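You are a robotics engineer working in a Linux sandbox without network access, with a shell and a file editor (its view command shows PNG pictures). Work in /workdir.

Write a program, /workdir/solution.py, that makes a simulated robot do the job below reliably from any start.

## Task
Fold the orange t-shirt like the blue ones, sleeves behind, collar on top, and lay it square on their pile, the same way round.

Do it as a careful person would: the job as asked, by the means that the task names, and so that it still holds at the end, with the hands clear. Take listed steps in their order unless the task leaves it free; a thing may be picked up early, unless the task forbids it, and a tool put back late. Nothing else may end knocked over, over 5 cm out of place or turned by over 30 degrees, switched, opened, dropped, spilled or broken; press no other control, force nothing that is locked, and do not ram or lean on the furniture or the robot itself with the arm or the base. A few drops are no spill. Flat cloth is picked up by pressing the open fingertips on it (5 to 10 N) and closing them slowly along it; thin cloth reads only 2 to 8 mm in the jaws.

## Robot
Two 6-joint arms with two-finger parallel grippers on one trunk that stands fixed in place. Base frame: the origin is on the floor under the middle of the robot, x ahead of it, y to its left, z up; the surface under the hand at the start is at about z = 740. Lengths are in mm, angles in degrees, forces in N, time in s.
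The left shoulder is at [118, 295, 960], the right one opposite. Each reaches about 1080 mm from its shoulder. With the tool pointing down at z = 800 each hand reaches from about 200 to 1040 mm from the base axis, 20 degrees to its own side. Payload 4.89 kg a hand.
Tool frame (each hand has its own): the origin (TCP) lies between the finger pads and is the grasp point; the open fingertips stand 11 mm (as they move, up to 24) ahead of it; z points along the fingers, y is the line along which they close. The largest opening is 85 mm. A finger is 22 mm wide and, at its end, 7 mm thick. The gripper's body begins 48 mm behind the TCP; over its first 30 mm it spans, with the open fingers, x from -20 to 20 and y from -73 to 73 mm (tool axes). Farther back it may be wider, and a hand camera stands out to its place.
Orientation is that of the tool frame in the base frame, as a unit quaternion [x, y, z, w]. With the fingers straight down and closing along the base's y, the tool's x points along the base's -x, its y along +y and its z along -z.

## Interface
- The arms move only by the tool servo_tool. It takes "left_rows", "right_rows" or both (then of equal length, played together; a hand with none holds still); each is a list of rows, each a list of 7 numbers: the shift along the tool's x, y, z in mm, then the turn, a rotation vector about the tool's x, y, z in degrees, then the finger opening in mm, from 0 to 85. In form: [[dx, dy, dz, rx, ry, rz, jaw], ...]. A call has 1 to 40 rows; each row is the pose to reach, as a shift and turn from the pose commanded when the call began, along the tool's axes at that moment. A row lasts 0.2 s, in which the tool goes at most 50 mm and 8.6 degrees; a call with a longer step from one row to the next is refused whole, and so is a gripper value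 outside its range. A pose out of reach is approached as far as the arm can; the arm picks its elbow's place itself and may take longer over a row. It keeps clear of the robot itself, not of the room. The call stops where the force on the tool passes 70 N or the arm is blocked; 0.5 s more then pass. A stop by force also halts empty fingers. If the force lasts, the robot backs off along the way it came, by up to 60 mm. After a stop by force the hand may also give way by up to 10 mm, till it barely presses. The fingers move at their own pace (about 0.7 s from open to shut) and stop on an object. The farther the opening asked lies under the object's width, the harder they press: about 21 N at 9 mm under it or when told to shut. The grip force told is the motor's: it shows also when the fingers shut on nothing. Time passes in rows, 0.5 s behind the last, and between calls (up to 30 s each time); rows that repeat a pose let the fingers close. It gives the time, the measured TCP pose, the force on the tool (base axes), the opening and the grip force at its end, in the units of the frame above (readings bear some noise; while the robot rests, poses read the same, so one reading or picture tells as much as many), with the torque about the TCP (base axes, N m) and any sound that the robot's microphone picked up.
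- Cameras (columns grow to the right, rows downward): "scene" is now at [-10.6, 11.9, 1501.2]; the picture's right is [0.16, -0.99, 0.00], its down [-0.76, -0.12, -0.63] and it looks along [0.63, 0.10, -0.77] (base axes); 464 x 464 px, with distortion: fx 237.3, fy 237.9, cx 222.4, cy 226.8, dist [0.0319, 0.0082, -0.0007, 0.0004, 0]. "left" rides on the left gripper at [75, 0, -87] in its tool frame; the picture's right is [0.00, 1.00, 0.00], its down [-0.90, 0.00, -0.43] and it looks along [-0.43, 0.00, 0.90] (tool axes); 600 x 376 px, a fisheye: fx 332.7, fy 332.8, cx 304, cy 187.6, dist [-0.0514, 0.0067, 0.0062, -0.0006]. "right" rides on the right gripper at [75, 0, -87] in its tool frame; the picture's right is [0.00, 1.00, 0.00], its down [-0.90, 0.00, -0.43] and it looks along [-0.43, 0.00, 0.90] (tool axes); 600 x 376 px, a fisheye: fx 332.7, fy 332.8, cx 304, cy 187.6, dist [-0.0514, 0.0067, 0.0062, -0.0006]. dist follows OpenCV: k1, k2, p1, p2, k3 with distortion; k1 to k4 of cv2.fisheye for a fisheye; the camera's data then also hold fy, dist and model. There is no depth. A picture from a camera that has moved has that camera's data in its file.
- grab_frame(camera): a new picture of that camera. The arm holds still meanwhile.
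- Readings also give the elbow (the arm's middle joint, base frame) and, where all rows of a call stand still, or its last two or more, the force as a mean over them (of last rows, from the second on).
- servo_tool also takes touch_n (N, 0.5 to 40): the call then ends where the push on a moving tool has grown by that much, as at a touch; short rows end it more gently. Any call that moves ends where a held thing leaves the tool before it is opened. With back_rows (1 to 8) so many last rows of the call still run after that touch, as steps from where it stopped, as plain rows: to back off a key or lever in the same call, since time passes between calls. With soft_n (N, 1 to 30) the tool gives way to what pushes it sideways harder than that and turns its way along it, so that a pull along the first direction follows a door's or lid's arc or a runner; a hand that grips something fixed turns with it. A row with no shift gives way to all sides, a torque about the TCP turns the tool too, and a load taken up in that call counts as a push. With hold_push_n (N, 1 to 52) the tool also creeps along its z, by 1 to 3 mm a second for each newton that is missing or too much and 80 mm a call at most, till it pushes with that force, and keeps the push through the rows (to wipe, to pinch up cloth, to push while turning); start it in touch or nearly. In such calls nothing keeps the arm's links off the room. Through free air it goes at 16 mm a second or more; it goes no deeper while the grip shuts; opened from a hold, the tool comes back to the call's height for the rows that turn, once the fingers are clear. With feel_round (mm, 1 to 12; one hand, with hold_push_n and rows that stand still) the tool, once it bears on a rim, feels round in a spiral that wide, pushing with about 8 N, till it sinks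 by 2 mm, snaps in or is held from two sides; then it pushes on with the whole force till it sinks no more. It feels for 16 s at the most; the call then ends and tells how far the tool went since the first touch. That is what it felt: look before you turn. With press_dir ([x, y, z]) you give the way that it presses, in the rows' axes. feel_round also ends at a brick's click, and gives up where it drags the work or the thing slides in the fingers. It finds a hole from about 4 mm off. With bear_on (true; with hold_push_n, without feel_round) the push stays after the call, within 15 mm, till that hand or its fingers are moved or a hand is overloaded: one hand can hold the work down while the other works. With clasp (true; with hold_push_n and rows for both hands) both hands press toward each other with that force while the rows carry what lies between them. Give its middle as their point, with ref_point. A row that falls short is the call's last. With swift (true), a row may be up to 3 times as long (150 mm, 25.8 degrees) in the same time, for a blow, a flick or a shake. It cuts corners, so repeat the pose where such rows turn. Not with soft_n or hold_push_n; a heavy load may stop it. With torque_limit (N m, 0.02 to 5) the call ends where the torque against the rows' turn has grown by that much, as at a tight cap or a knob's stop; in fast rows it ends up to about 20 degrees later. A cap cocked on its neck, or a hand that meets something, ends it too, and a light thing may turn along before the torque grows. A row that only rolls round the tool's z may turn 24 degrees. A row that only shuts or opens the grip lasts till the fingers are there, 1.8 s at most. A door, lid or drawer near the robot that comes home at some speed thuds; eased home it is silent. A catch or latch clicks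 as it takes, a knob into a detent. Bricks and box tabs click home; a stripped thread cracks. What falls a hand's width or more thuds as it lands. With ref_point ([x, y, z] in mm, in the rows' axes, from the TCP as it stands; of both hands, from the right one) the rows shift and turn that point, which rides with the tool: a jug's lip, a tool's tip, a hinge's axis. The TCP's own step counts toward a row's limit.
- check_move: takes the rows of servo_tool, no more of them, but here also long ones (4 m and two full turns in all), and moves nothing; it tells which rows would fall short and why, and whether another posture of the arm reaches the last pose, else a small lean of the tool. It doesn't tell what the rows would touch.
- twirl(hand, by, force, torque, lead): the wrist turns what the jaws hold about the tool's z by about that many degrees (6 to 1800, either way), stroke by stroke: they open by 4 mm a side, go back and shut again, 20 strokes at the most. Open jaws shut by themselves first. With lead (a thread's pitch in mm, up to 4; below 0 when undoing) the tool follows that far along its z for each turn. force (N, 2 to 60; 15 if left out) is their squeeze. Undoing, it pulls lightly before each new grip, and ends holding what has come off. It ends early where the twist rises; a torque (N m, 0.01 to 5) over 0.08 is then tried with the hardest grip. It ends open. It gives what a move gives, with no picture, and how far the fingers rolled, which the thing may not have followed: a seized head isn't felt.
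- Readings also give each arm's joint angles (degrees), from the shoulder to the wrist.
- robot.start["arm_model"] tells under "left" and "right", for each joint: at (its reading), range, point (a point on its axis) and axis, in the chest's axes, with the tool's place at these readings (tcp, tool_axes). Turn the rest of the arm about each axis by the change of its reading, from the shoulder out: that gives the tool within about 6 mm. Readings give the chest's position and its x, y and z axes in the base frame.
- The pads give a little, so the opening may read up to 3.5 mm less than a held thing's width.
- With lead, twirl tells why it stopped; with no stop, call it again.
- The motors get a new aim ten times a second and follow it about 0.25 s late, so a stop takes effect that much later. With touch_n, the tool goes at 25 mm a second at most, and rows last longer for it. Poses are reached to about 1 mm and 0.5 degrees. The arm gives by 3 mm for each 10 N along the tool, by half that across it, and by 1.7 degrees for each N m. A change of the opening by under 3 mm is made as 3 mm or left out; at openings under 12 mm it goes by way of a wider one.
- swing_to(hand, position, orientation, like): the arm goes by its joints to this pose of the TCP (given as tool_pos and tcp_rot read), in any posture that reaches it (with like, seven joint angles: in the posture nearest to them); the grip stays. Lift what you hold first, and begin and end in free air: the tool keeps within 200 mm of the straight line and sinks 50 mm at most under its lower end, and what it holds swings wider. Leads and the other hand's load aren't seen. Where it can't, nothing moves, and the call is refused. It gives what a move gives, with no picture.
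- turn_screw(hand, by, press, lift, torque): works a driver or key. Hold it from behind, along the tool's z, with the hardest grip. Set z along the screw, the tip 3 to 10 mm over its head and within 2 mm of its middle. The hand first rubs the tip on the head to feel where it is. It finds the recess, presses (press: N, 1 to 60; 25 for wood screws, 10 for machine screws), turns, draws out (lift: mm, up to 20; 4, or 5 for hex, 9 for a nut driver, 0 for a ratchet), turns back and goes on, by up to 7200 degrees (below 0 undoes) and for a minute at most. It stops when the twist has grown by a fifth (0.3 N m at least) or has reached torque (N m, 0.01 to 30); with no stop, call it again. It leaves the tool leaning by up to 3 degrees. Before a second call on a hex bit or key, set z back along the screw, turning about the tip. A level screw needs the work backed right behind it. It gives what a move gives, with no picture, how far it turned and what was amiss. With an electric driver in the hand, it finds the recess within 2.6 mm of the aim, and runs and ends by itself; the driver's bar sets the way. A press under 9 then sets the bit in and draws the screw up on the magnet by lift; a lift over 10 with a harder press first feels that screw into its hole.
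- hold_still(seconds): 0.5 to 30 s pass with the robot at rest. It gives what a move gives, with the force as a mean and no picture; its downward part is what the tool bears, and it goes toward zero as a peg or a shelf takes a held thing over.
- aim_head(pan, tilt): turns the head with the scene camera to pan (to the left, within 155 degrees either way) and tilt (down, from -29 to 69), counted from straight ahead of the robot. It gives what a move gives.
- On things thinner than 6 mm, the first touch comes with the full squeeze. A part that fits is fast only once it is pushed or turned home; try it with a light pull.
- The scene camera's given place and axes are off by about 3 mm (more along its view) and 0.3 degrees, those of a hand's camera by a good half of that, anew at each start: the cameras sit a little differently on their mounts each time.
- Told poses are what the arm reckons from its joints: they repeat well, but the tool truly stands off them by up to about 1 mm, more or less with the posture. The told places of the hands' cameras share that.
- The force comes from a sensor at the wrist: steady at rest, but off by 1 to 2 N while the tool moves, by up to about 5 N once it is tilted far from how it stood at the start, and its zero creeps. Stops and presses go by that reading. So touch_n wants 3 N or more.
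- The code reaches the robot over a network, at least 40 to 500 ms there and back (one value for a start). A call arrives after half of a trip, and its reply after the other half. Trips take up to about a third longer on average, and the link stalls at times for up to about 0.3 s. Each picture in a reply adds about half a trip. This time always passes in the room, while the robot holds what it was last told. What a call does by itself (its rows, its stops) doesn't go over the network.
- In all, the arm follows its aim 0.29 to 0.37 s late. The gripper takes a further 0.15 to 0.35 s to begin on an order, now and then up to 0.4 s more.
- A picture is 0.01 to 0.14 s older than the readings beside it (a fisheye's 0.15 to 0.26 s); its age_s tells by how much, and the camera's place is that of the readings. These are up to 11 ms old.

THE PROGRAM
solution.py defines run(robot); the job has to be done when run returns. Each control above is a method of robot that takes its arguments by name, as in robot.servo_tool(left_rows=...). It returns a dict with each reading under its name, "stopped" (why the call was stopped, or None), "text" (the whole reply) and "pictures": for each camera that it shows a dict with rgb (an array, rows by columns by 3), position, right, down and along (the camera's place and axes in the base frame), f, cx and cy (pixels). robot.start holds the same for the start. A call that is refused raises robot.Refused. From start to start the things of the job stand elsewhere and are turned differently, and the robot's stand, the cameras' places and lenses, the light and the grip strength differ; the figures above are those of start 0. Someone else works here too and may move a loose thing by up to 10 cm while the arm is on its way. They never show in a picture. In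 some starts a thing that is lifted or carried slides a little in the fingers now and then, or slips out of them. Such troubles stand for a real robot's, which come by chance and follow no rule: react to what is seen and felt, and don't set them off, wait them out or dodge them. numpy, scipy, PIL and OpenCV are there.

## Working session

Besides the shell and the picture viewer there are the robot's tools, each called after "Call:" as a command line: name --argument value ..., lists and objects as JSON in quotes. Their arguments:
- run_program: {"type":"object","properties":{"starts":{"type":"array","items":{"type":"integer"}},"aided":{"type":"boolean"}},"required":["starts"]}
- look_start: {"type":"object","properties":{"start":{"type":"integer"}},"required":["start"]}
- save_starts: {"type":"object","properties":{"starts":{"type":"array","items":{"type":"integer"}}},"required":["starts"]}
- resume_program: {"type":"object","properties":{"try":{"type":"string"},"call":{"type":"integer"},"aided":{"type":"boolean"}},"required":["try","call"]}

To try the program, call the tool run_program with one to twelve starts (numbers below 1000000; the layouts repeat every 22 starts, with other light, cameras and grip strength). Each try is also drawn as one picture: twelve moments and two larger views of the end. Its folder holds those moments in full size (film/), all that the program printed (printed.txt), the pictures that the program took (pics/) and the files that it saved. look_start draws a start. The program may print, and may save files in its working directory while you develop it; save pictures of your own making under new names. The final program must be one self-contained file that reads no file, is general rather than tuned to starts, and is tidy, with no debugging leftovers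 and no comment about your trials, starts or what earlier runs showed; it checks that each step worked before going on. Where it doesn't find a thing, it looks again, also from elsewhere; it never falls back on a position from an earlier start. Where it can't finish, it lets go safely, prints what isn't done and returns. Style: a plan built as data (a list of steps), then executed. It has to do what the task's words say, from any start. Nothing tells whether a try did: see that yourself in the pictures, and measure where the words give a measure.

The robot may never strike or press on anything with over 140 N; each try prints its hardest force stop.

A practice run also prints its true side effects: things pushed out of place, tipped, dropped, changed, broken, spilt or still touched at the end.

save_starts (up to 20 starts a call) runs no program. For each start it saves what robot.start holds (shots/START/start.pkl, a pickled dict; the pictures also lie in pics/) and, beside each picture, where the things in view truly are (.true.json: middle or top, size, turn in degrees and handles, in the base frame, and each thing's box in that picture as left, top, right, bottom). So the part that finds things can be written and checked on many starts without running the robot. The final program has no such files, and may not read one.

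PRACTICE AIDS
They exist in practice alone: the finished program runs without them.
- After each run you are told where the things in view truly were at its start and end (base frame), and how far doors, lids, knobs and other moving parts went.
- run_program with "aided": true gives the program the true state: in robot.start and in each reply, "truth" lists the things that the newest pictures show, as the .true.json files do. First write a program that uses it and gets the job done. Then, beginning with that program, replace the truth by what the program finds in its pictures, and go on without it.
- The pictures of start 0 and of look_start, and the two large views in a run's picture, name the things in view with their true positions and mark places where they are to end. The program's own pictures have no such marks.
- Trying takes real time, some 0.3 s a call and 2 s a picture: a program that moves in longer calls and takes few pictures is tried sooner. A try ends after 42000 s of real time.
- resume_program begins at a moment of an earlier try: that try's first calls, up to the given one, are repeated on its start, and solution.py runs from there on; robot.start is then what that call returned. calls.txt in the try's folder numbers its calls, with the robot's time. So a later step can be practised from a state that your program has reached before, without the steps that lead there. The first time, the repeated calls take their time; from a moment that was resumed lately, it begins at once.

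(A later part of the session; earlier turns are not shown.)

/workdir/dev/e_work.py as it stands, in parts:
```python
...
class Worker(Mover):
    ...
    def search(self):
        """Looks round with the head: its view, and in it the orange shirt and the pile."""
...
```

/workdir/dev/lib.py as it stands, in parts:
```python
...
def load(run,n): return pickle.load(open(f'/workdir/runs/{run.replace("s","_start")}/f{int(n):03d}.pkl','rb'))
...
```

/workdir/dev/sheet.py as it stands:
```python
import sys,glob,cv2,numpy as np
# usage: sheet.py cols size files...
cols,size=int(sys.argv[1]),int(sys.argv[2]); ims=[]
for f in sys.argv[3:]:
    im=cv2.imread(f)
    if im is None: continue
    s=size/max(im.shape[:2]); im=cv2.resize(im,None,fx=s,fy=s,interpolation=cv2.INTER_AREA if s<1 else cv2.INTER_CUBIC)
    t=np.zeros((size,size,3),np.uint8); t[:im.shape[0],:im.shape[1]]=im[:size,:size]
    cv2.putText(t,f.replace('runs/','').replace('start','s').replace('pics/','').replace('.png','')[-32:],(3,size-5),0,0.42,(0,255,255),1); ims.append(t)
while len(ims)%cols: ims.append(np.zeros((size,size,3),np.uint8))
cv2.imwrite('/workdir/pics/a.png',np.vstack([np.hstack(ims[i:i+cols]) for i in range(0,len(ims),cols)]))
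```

View /workdir/pics/a.png

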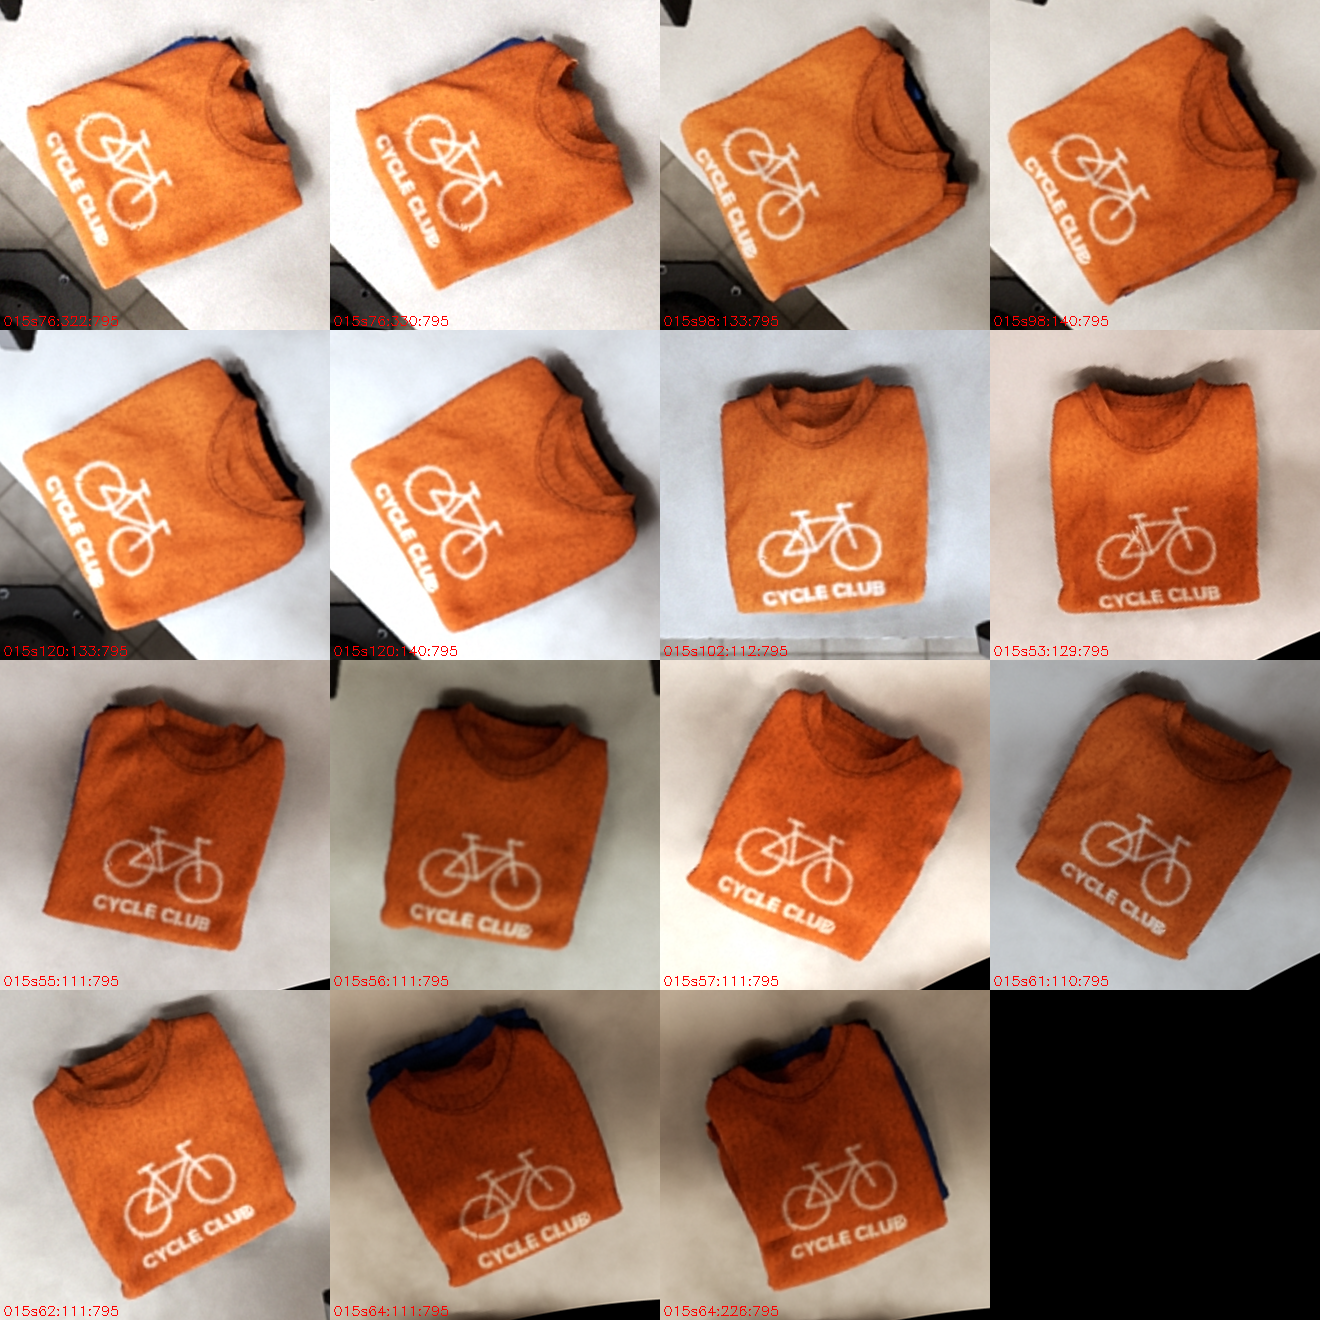

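```bash
cd /workdir
cat > dev/offs.py <<'E'
import numpy as np,sys
# start: middle, neck, blue top centre, turn
D={44:((552,-230),(660,-193),(569,-217),-66),45:((474,-496),(599,-505),(486,-505),-95),46:((770,-472),(876,-411),(778,-466),-68),47:((762,-380),(871,-318),(768,-370),-60),49:((357,-361),(481,-333),(366,-360),-75),50:((445,-352),(548,-421),(461,-358),-117),51:((484,-270),(607,-294),(483,-269),-96),52:((428,-503),(547,-520),(425,-498),-92),63:((618,-311),(731,-259),(630,-305),-62),
76:((525,-519),(585,-624),(531,-522),-150),98:((537,-502),(597,-600),(533,-523),-149),120:((530,-506),(578,-614),(534,-523),-148),102:((797,-306),(915,-293),(805,-302),-85),53:((693,-282),(807,-276),(700,-283),-88),55:((462,-281),(577,-328),(471,-277),-101),56:((584,-404),(699,-433),(597,-414),-98),57:((389,-237),(500,-281),(398,-241),-115),61:((462,-177),(559,-259),(462,-180),-120),62:((816,-303),(929,-244),(826,-300),-63),64:((427,-335),(535,-299),(450,-338),-64)}
A=[]
for s,(m,n,b,t) in D.items():
    a=np.radians(t+90); R=np.array([[np.cos(a),np.sin(a)],[-np.sin(a),np.cos(a)]]); A.append(np.r_[R@np.subtract(m,b),R@np.subtract(n,b)]); print(s,A[-1].round(),end=' | ')
print('\n',np.mean(A,0).round(1),np.std(A,0).round(1))
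E
python3 dev/offs.py; grep -n "packet" runs/015_start64/log.txt; awk '/packet/{c++} c==1' runs/015_start64/log.txt | head -32 | cut -c1-220; grep -h "table" runs/015_start64/log.txt; for s in 102 53 55 56 57 61 62 98; do grep cost runs/015_start$s/log.txt | tail -1; done; for s in 44 49 51 63; do grep cost runs/014_start$s/log.txt | tail -1; done
```

```text
44 [-21.  -5.  93. -15.] | 45 [-13.   8. 113.  10.] | 46 [-10.  -3. 111.  14.] | 47 [-10.  -6. 115.  -6.] | 49 [ -9.   1. 118.  -4.] | 50 [-17.  -2. 106. -17.] | 51 [  1.  -1. 126. -12.] | 52 [  3.  -5. 123. -18.] | 63 [-13.   0. 111.  -7.] | 76 [ -6.  -4. 115.  -4.] | 98 [-16.  14.  99.  15.] | 120 [-17.   6. 100. -11.] | 102 [ -8.  -3. 110.  -1.] | 53 [ -7.   1. 107.   3.] | 55 [ -8.  -6. 114. -30.] | 56 [-14.   8. 104.  -5.] | 57 [-10.  -0. 109.   7.] | 61 [ -1.   3. 124. -20.] | 62 [-10.   2. 117.   3.] | 64 [-19.  13.  93.  -2.] | 
 [-10.3   1.1 110.5  -4.9] [ 6.2  5.8  9.  11.5]
104:   packet [242. 205.] 1.0
239:   packet [240. 201.] -0.3
   packet [242. 205.] 1.0
#92 2682s t=242.1 n=4 l[360,340,1164] F[0.6,0.0,0.4] w84.8 r[499,-328,1132] F[-0.3,-0.6,1.2] w84.8 
#94 pic right
   cost 50.0 [('l', [-98.0, -0.0, -0.0], [-67.0, 0.0, 0.0], [-67.0, 0.0, 0.0]), ('r', [72.0, 5.0, 14.0], [103.0, -1.0, 16.0], [103.0, 10.0, 21.0])]
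#95 2694s t=250.8 n=5 l[530,91,871] F[-0.2,0.5,0.5] w49.5 r[512,-29,874] F[-0.5,-1.6,0.8] w49.5 
#97 pic left
   unmoved 0 0
#98 pic right
   unmoved 0 0
#99 2716s t=255.5 n=4 l[531,90,766] F[-3.2,1.3,16.3] w52.0 r[511,-29,768] F[-3.9,-1.0,16.2] w52.0 
#100 2804s t=258.6 n=2 l[531,90,771] F[-2.5,1.4,15.7] w9.2 r[511,-29,772] F[-3.6,1.7,15.3] w8.0 
#101 2912s t=263.1 n=17 l[536,-230,1052] F[1.4,-2.7,-0.8] w8.0 r[585,-349,1050] F[-1.7,1.3,0.0] w7.2 
#103 pic left
#104 pic right
#105 pic scene
   follow [11. -4.] 1.0
#106 3107s t=269.9 n=11 l[333,-320,814] F[-0.1,-2.2,10.7] w8.5 r[377,-441,811] F[-6.4,-0.3,19.6] w7.2 
#107 3241s t=273.4 n=1 l[331,-322,819] F[0.3,0.5,0.7] w34.0 r[375,-443,813] F[-1.1,-1.8,1.0] w34.0 
#108 3287s t=275.7 n=5 l[334,-317,925] F[0.4,0.6,-0.1] w34.0 r[371,-454,922] F[-1.0,-1.5,-0.2] w34.0 
#109 3290s t=278.2 n=7 l[358,341,1162] F[0.1,0.4,-0.3] w85.2 r[500,-326,1131] F[0.2,-0.5,1.8] w85.2 
#111 pic right
   follow [-3. -8.] -2.3
   END size [-13.   5.] ends [[-32.0, 1.0], [-20.0, -4.0]] turn 3.3 out 11 fill 0.92 print -9 3
   SETBACK the shirt does not lie square on the pile
#112 3296s t=283.7 n=6 l[209,-220,1258] F[0.7,-0.4,1.4] w85.2 r[310,-469,1263] F[-0.9,-0.6,0.0] w85.2 
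#114 pic left
#115 pic right
   area 45680 False
#116 3303s t=289.6 n=6 l[361,339,1160] F[-0.2,0.2,0.7] w85.2 r[446,-347,897] F[-0.9,-0.5,0.7] w44.8 
#118 pic right
   unmoved 0 0
#119 3347s t=296.4 n=11 r[446,-349,814] F[-0.7,-0.4,3.5] w44.8 stopped in row 10 (right hand): the force on the tool changed by as much as was asked; the commanded pose now 
   table [554. -49.] [ 739. 1448.] pile [ 454. -337.] 23.5 [232. 212.] 766.0
   cost 28.6 [('l', [0.0, -15.0, -0.0], [94.0, 46.0, -41.0], [94.0, 36.0, -13.0]), ('r', [0.0, 15.0, 0.0], [94.0, 9.0, 16.0], [94.0, 34.0, 17.0])]
   cost 17.9 [('l', [1.0, -15.0, -0.0], [91.0, 22.0, -25.0], [91.0, 35.0, -15.0]), ('r', [1.0, 15.0, 0.0], [91.0, 10.0, 15.0], [91.0, 35.0, 15.0])]
   cost 38.9 [('l', [21.0, -14.0, -5.0], [77.0, 6.0, -17.0], [77.0, 31.0, -22.0]), ('r', [21.0, 14.0, 5.0], [77.0, 3.0, 15.0], [77.0, 3.0, 15.0])]
   cost 27.0 [('l', [-88.0, 1.0, -15.0], [-100.0, 23.0, -35.0], [-100.0, 32.0, -21.0]), ('r', [92.0, 0.0, -0.0], [80.0, 5.0, -1.0], [80.0, 17.0, -3.0])]
   cost 40.7 [('l', [12.0, -15.0, -3.0], [63.0, -5.0, -31.0], [63.0, 18.0, -43.0]), ('r', [12.0, 15.0, 3.0], [63.0, 0.0, 0.0], [63.0, 0.0, 0.0])]
   cost 14.5 [('l', [19.0, -14.0, -5.0], [58.0, 1.0, -18.0], [58.0, 22.0, -31.0]), ('r', [19.0, 14.0, 5.0], [58.0, 16.0, 8.0], [58.0, 38.0, -6.0])]
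   cost 22.4 [('l', [3.0, -15.0, -1.0], [115.0, 38.0, -26.0], [115.0, 38.0, 2.0]), ('r', [3.0, 15.0, 1.0], [115.0, 11.0, 19.0], [115.0, 25.0, 29.0])]
   cost 26.6 [('l', [-46.0, 10.0, -11.0], [-154.0, 36.0, -64.0], [-154.0, 26.0, -49.0]), ('r', [134.0, 0.0, -0.0], [26.0, 4.0, -9.0], [26.0, 16.0, -31.0])]
   cost 16.9 [('l', [10.0, -15.0, -3.0], [112.0, 15.0, -10.0], [112.0, 38.0, -1.0]), ('r', [10.0, 15.0, 3.0], [112.0, 4.0, 18.0], [112.0, 27.0, 27.0])]
   cost 74.3 [('l', [-111.0, -5.0, -14.0], [-77.0, 20.0, -36.0], [-77.0, 27.0, -35.0]), ('r', [-111.0, 5.0, 14.0], [-77.0, -6.0, 45.0], [-77.0, 7.0, 48.0])]
   cost 38.7 [('l', [12.0, -15.0, -3.0], [82.0, 8.0, -16.0], [82.0, 33.0, -20.0]), ('r', [12.0, 15.0, 3.0], [82.0, 2.0, 15.0], [82.0, 2.0, 15.0])]
   cost 18.2 [('l', [10.0, -15.0, -3.0], [116.0, 15.0, -9.0], [111.0, 38.0, 2.0]), ('r', [10.0, 15.0, 3.0], [116.0, 3.0, 18.0], [116.0, 25.0, 29.0])]
```

```bash
cd /workdir; for d in runs/01[345]_start*; do echo -n "${d#runs/}: $(grep -h '^   table' $d/log.txt | head -1 | sed 's/.*\] \(-\?[0-9.]*\) \[/[/')  "; done; echo; head -16 runs/015_start64/log.txt | cut -c1-150; python3 dev/zoom.py 2 600 300 015s64:7:raw 015s64:10:raw 015s57:7:raw 015s57:10:raw
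```

```text
013_start0: [229. 211.] 770.0  013_start10: [229. 210.] 777.0  013_start12: [230. 210.] 771.0  013_start15: [230. 211.] 772.0  013_start16: [231. 212.] 770.0  013_start19: [228. 210.] 774.0  013_start2: [231. 213.] 776.0  013_start21: [229. 210.] 775.0  013_start27: [228. 208.] 778.0  013_start3: [230. 212.] 774.0  013_start32: [230. 212.] 773.0  013_start7: [229. 210.] 772.0  014_start44: [227. 209.] 779.0  014_start45: [229. 209.] 776.0  014_start46: [232. 214.] 770.0  014_start47: [230. 211.] 776.0  014_start48: [229. 210.] 776.0  014_start49: [229. 207.] 778.0  014_start50: [230. 212.] 769.0  014_start51: [228. 210.] 774.0  014_start52: [229. 209.] 773.0  014_start54: [229. 209.] 776.0  014_start58: [230. 212.] 771.0  014_start63: [229. 210.] 776.0  015_start102: [230. 212.] 774.0  015_start120: [230. 211.] 775.0  015_start53: [228. 209.] 772.0  015_start55: [230. 211.] 771.0  015_start56: [230. 210.] 773.0  015_start57: [227. 208.] 778.0  015_start61: [229. 211.] 775.0  015_start62: [229. 210.] 778.0  015_start64: [232. 212.] 766.0  015_start76: [229. 211.] 773.0  015_start80: [231. 212.] 776.0  015_start98: [229. 210.] 776.0  
   {'sidejaw': 24, 'halfjaw': 36, 'hlean': 25}
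#1 2s t=2.6 n=4 l[297,191,1314] F[1.2,0.4,-0.2] w85.2 r[298,-230,1313] F[0.1,-0.3,0.4] w85.2 
#2 3s t=4.0 n=0 
#4 pic scene
#5 10s t=9.7 n=3 l[360,340,1164] F[0.8,0.2,-0.5] w85.2 r[512,-338,1134] F[0.7,-0.7,0.8] w85.2 
#7 pic right
#8 15s t=14.0 n=1 r[406,-359,1134] F[0.7,0.3,1.1] w85.2 
#10 pic right
   table [554. -49.] [ 739. 1448.] pile [ 454. -337.] 23.5 [232. 212.] 766.0
#11 21s t=18.7 n=3 l[227,73,1264] F[0.7,0.2,-0.3] w85.2 r[226,-182,1264] F[-0.2,0.1,-0.3] w85.2 
#13 pic left
#14 pic right
   shoulder 17.8 0.0 [169.  88.  27.  24.]
   area 31228 False
#15 28s t=24.0 n=6 l[370,41,872] F[0.6,0.2,0.2] w40.5 r[320,-580,1164] F[0.1,-0.1,0.6] w85.2 
#17 pic left
```

View /workdir/pics/a.png

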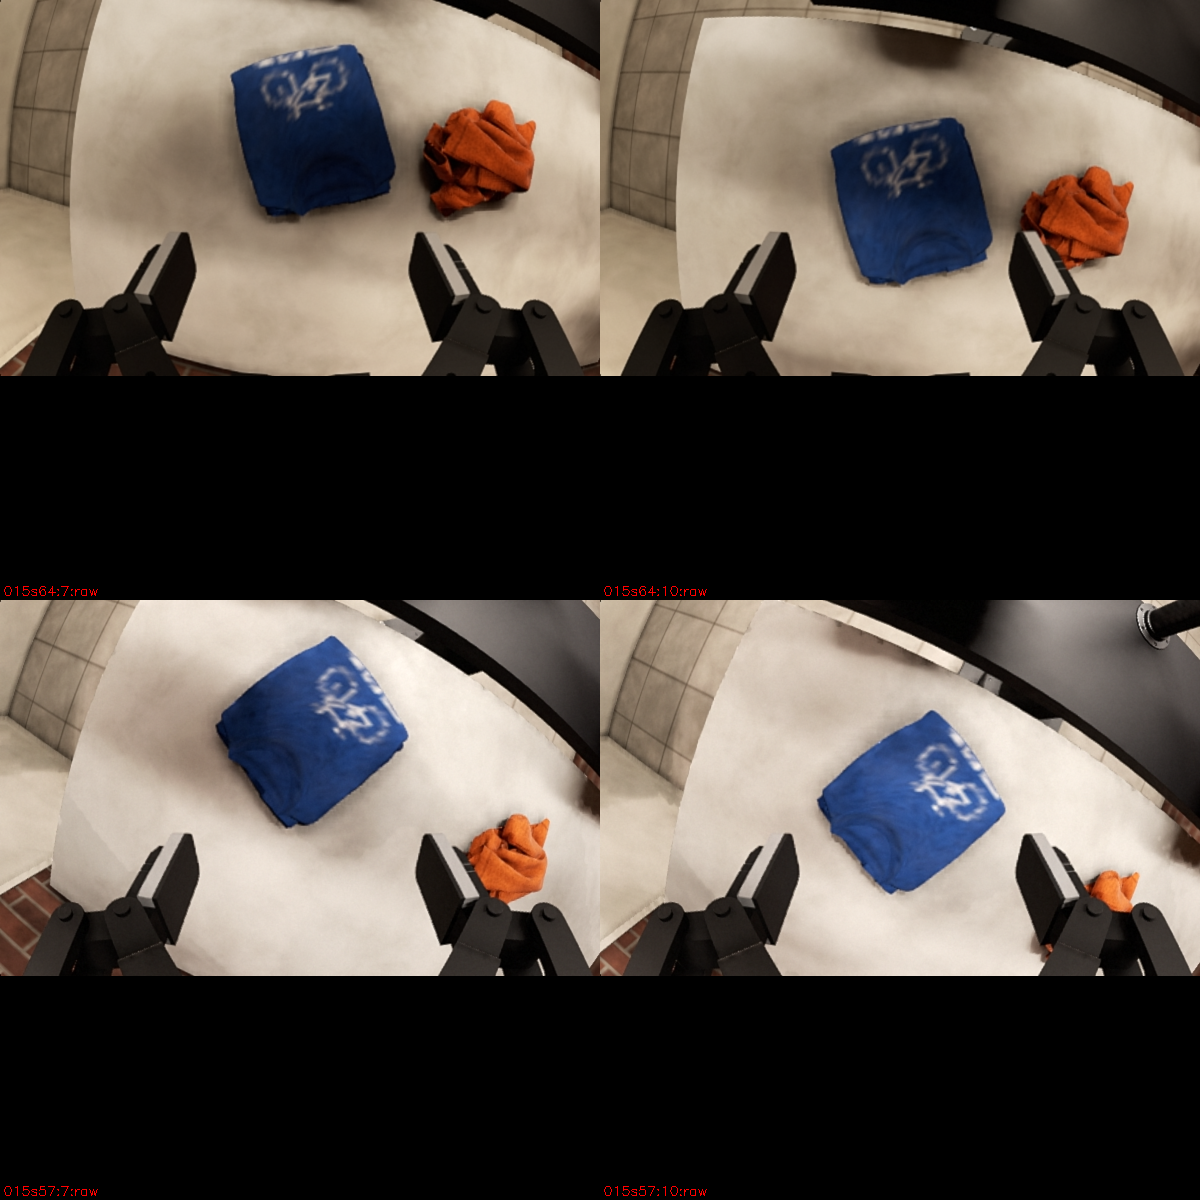

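```bash
cd /workdir; python3 - <<'E'
import glob,re
R=[]
for d in sorted(glob.glob('runs/01[45]_start*')):
    L=open(d+'/log.txt').read().split('\n'); top=[l for l in L if l.startswith('   table')][0].split()[-1]
    for i,l in enumerate(L):
        if l.startswith('   follow') and L[i+1].startswith('#'):
            e=[x for x in L[i:] if 'END' in x][0]
            R.append((float(top),d[9:],re.findall(r',(\d+)\] F\[[^\]]*,([-\d.]+)\]',L[i+1]),re.search(r'ends (.*) turn',e).group(1)))
for r in sorted(R): print(*r)
E
python3 dev/sheet.py 5 320 runs/015_start80/s*.png runs/015_start76/s0{01,02,03,04,05,06,07,08,09,10}*.png; grep -E "area|gap|shoulder |SETB" runs/015_start80/log.txt runs/015_start76/log.txt -h | uniq | tr '\n' '|' | sed 's/  */ /g'
```

```text
766.0 start64 [('813', '13.8'), ('806', '25.3')] [[-17.0, 6.0], [-16.0, 14.0]]
766.0 start64 [('814', '10.7'), ('811', '19.6')] [[-32.0, 1.0], [-20.0, -4.0]]
769.0 start50 [('808', '12.7'), ('816', '16.3')] [[-9.0, -1.0], [-8.0, -5.0]]
770.0 start46 [('810', '9.9'), ('809', '6.0')] [[-2.0, 1.0], [-8.0, -6.0]]
771.0 start55 [('810', '7.0'), ('815', '12.3')] [[-2.0, -6.0], [-1.0, -5.0]]
772.0 start53 [('812', '4.1'), ('809', '1.7')] [[-1.0, 3.0], [-2.0, -2.0]]
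773.0 start52 [('811', '9.4'), ('807', '17.3')] [[0.0, -8.0], [4.0, 3.0]]
773.0 start56 [('812', '5.6'), ('815', '5.6')] [[-9.0, 7.0], [-5.0, 4.0]]
773.0 start76 [('806', '5.4'), ('810', '14.1')] [[-10.0, -1.0], [1.0, -2.0]]
774.0 start102 [('812', '5.1'), ('812', '3.4')] [[-5.0, -1.0], [-2.0, -2.0]]
774.0 start51 [('813', '4.2'), ('817', '9.3')] [[5.0, -0.0], [4.0, -5.0]]
775.0 start120 [('806', '1.3'), ('813', '1.7')] [[-15.0, 9.0], [-11.0, -8.0]]
775.0 start61 [('814', '3.2'), ('813', '3.1')] [[3.0, -0.0], [5.0, 1.0]]
776.0 start45 [('810', '6.6'), ('811', '8.7')] [[-4.0, 3.0], [-9.0, 10.0]]
776.0 start47 [('814', '5.0'), ('814', '3.2')] [[-3.0, -8.0], [-4.0, -10.0]]
776.0 start48 [('812', '3.1'), ('814', '2.2')] [[-6.0, -5.0], [0.0, -14.0]]
776.0 start63 [('816', '1.8'), ('814', '5.4')] [[-7.0, 6.0], [-8.0, -8.0]]
776.0 start98 [('809', '4.4'), ('814', '0.8')] [[-13.0, 16.0], [-11.0, 6.0]]
778.0 start49 [('817', '4.4'), ('812', '10.3')] [[2.0, -5.0], [-9.0, 4.0]]
778.0 start57 [('813', '3.7'), ('820', '2.5')] [[-7.0, 3.0], [-6.0, -3.0]]
778.0 start62 [('817', '1.8'), ('814', '2.4')] [[-1.0, 1.0], [-5.0, -2.0]]
779.0 start44 [('816', '0.6'), ('815', '2.0')] [[-13.0, -6.0], [-11.0, -10.0]]
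 shoulder 18.0 0.0 [171. 89. 26. 23.]| area 30864 False| gap 476 1.8| shoulder 1.8 0.0 [3. 1. 8. 7.]| SETBACK the shirt does not lie flat| shoulder 0.0 0.0 [ 5. 13. 28. 9.]| SETBACK the shoulders do not lie open| area 167620 True| gap 530 1.1| shoulder 2.4 0.0 [14. 2. 2. 1.]| SETBACK the shirt lies face up| shoulder 0.0 0.0 [ 59. 106. 108. 60.]| SETBACK the shoulders do not lie open| area 137088 True| gap 500 1.6| shoulder 1.9 0.0 [6. 2. 2. 2.]| SETBACK the collar does not lie open yet| shoulder 1.9 0.0 [6. 2. 2. 2.]| area 122324 True| gap 495 1.8| shoulder 8.6 0.0 [55. 0. 7. 9.]| SETBACK the collar does not lie open yet| shoulder 8.6 0.0 [55. 0. 7. 9.]| area 119904 True| gap 515 0.5| shoulder 3.7 0.0 [4. 3. 2. 4.]| SETBACK the shirt lies face up| shoulder 0.0 0.0 [ 52. 101. 105. 60.]| SETBACK the shoulders do not lie open| area 139860 True| gap 475 1.5| shoulder 3.0 0.0 [ 2. 4. 0. 18.]| SETBACK the hands cannot reach to lay the shirt flat| shoulder 19.8 0.0 [ 8. 25. 97. 183.]| area 30488 False| gap 502 2.7| shoulder 7.8 0.001 [ 7. 9. 11. 50.]| SETBACK the collar does not lie open yet| shoulder 7.8 0.001 [ 7. 9. 11. 50.]| area 115236 True| gap 530 2.1| shoulder 4.8 0.0 [3. 5. 5. 6.]| SETBACK the shirt does not lie flat| shoulder 0.0 0.0 [14. 26. 45. 15.]| SETBACK the shoulders do not lie open| area 156472 True| gap 510 2.2| shoulder 4.1 0.0 [24. 1. 6. 1.]| SETBACK the hands cannot reach to lay the shirt flat| area 120312 True| gap 517 2.8| shoulder 14.1 0.074 [16. 7. 51. 37.]| SETBACK the collar does not lie open yet| shoulder 14.1 0.074 [16. 7. 51. 37.]| area 62232 False| gap 352 2.5| shoulder 19.2 0.0 [ 4. 1. 96. 188.]| SETBACK the collar does not lie open yet| shoulder 19.2 0.0 [ 4. 1. 96. 188.]| area 37796 False| gap 545 0.5| shoulder 3.7 0.0 [15. 9. 0. 1.]| SETBACK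 the hands cannot reach to lay the shirt flat| area 96024 True| gap 545 0.3| shoulder 8.9 0.076 [ 2. 10. 20. 65.]| SETBACK the collar does not lie open yet| shoulder 8.9 0.076 [ 2. 10. 20. 65.]| area 46608 False| shoulder 21.3 0.0 [184. 102. 13. 6.]| SETBACK the collar does not lie open yet| shoulder 21.3 0.0 [184. 102. 13. 6.]| area 26384 False| gap 522 0.7| shoulder 4.0 0.0 [1. 5. 4. 4.]|
```

View /workdir/pics/a.png

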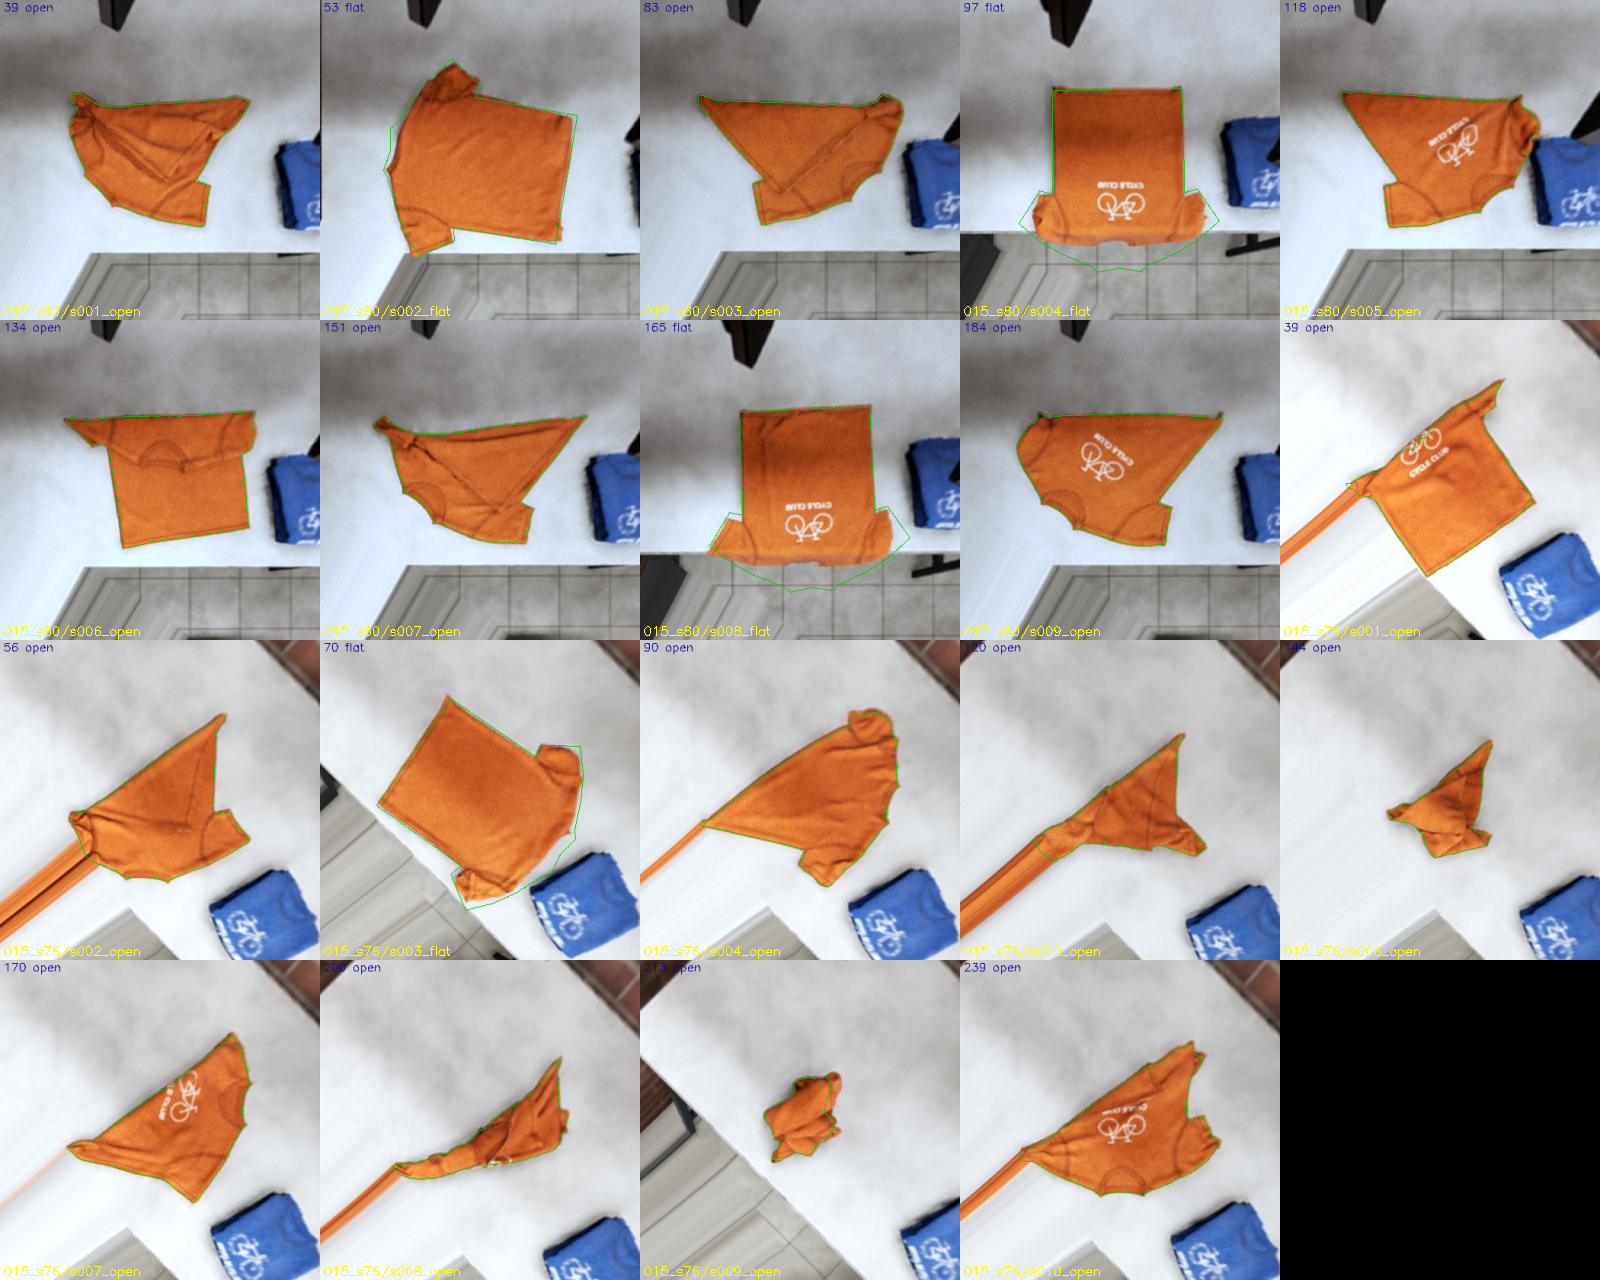

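```bash
cd /workdir; python3 - <<'E'
import glob,re,pickle
for d in sorted(glob.glob('runs/01[23]_start*')):
    t=None;o=[]
    for l in open(d+'/log.txt'):
        if 'truth' in l: t=l.split()[-1]
        for k in ('flat','side','packet','END'):
            if l.startswith('   '+k): o.append(f'{k[0]}{t}')
    print(d[5:],*o)
f=sorted(glob.glob('runs/013_start27/f*.pkl'))[-1]; print(pickle.load(open(f,'rb'))[1])
E
python3 - <<'E'
import cv2,numpy as np
ims=[cv2.imread(f'/workdir/runs/015_start{s}/film.png') for s in (55,)]
print(ims[0].shape); cv2.imwrite('/workdir/pics/a.png',ims[0])
E
```

```text
012_start10 f766.0 s788.0 s777.0 s777.0 p784.0
012_start14 f770.0 s778.0 s777.0 p777.0 E819.0 E819.0
012_start19
012_start22 f763.0 s772.0 s778.0 s778.0 p778.0 E818.0 E815.0
012_start23 f768.0 f762.0 s782.0 s788.0 p785.0 E819.0
012_start24 f771.0 s766.0 s778.0 p777.0 E813.0 E813.0 E813.0 E841.0 E841.0
012_start25 f768.0 s767.0 s772.0 p774.0 E818.0 E818.0
012_start27 f768.0 s768.0 s776.0 p783.0
012_start30 f770.0 s771.0 s771.0 p782.0 E817.0 E817.0
012_start34 f762.0 s765.0 s775.0 p778.0 E819.0 E819.0
012_start37 f771.0 s773.0 s767.0 p783.0 E814.0 E829.0 E829.0
012_start6 f772.0 f764.0 s768.0 s777.0 p784.0 E819.0 E819.0
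013_start0 f772.0 s778.0 s785.0 p798.0 E822.0 E818.0 E818.0 E819.0 E819.0
013_start10 f766.0 s770.0 s770.0 s770.0 p791.0 E818.0 E830.0 E830.0 E824.0 E824.0
013_start12 f763.0 s774.0 s774.0 p783.0 E821.0
013_start15 f763.0 s764.0 s775.0 f771.0 s770.0 s773.0 p784.0 E815.0 E815.0 E815.0
013_start16 f764.0 s774.0 f766.0 s769.0 s775.0 p782.0 E822.0 E822.0 E822.0
013_start19 f778.0 s770.0 s776.0 f770.0 s770.0 s781.0 p777.0 E818.0 E818.0 E818.0
013_start2 f763.0 s767.0 s770.0 p777.0 E822.0 E822.0 E822.0
013_start21 f766.0 s770.0 s787.0 p781.0 f767.0 s767.0 s789.0 p787.0 E820.0 E820.0 E820.0
013_start27 f762.0 s768.0 s773.0 p775.0 E819.0 E819.0 E819.0
013_start3
013_start32 f762.0 s772.0 s773.0 s773.0 p789.0 E816.0 E816.0 E816.0 E815.0 E815.0
013_start7 f768.0 s793.0 s776.0 p794.0
[{'name': 'orange t-shirt', 'centre': [353.0, -362.0, 796.0], 'corners': [[229.0, -295.0, 804.0], [281.0, -483.0, 800.0], [498.0, -421.0, 797.0], [441.0, -238.0, 788.0]], 'top_z': 819.0, 'own_corners': [[437.0, -317.0, 790.0], [454.0, -356.0, 790.0], [377.0, -311.0, 809.0], [403.0, -382.0, 794.0]], 'lies_open': 0.27, 'neck': [473.0, -334.0, 783.0]}, {'name': 'folded blue t-shirt', 'centre': [366.0, -360.0, 771.0], 'size': [215.0, 244.0, 21.0], 'yaw': -75.0, 'tilt': 0, 'foot_top_z': [761.0, 781.0]}, {'name': 'folded blue t-shirt', 'centre': [376.0, -346.0, 750.0], 'size': [215.0, 244.0, 21.0], 'yaw': -77.0, 'tilt': 0, 'foot_top_z': [738.0, 762.0]}]
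(1000, 1280, 3)
```

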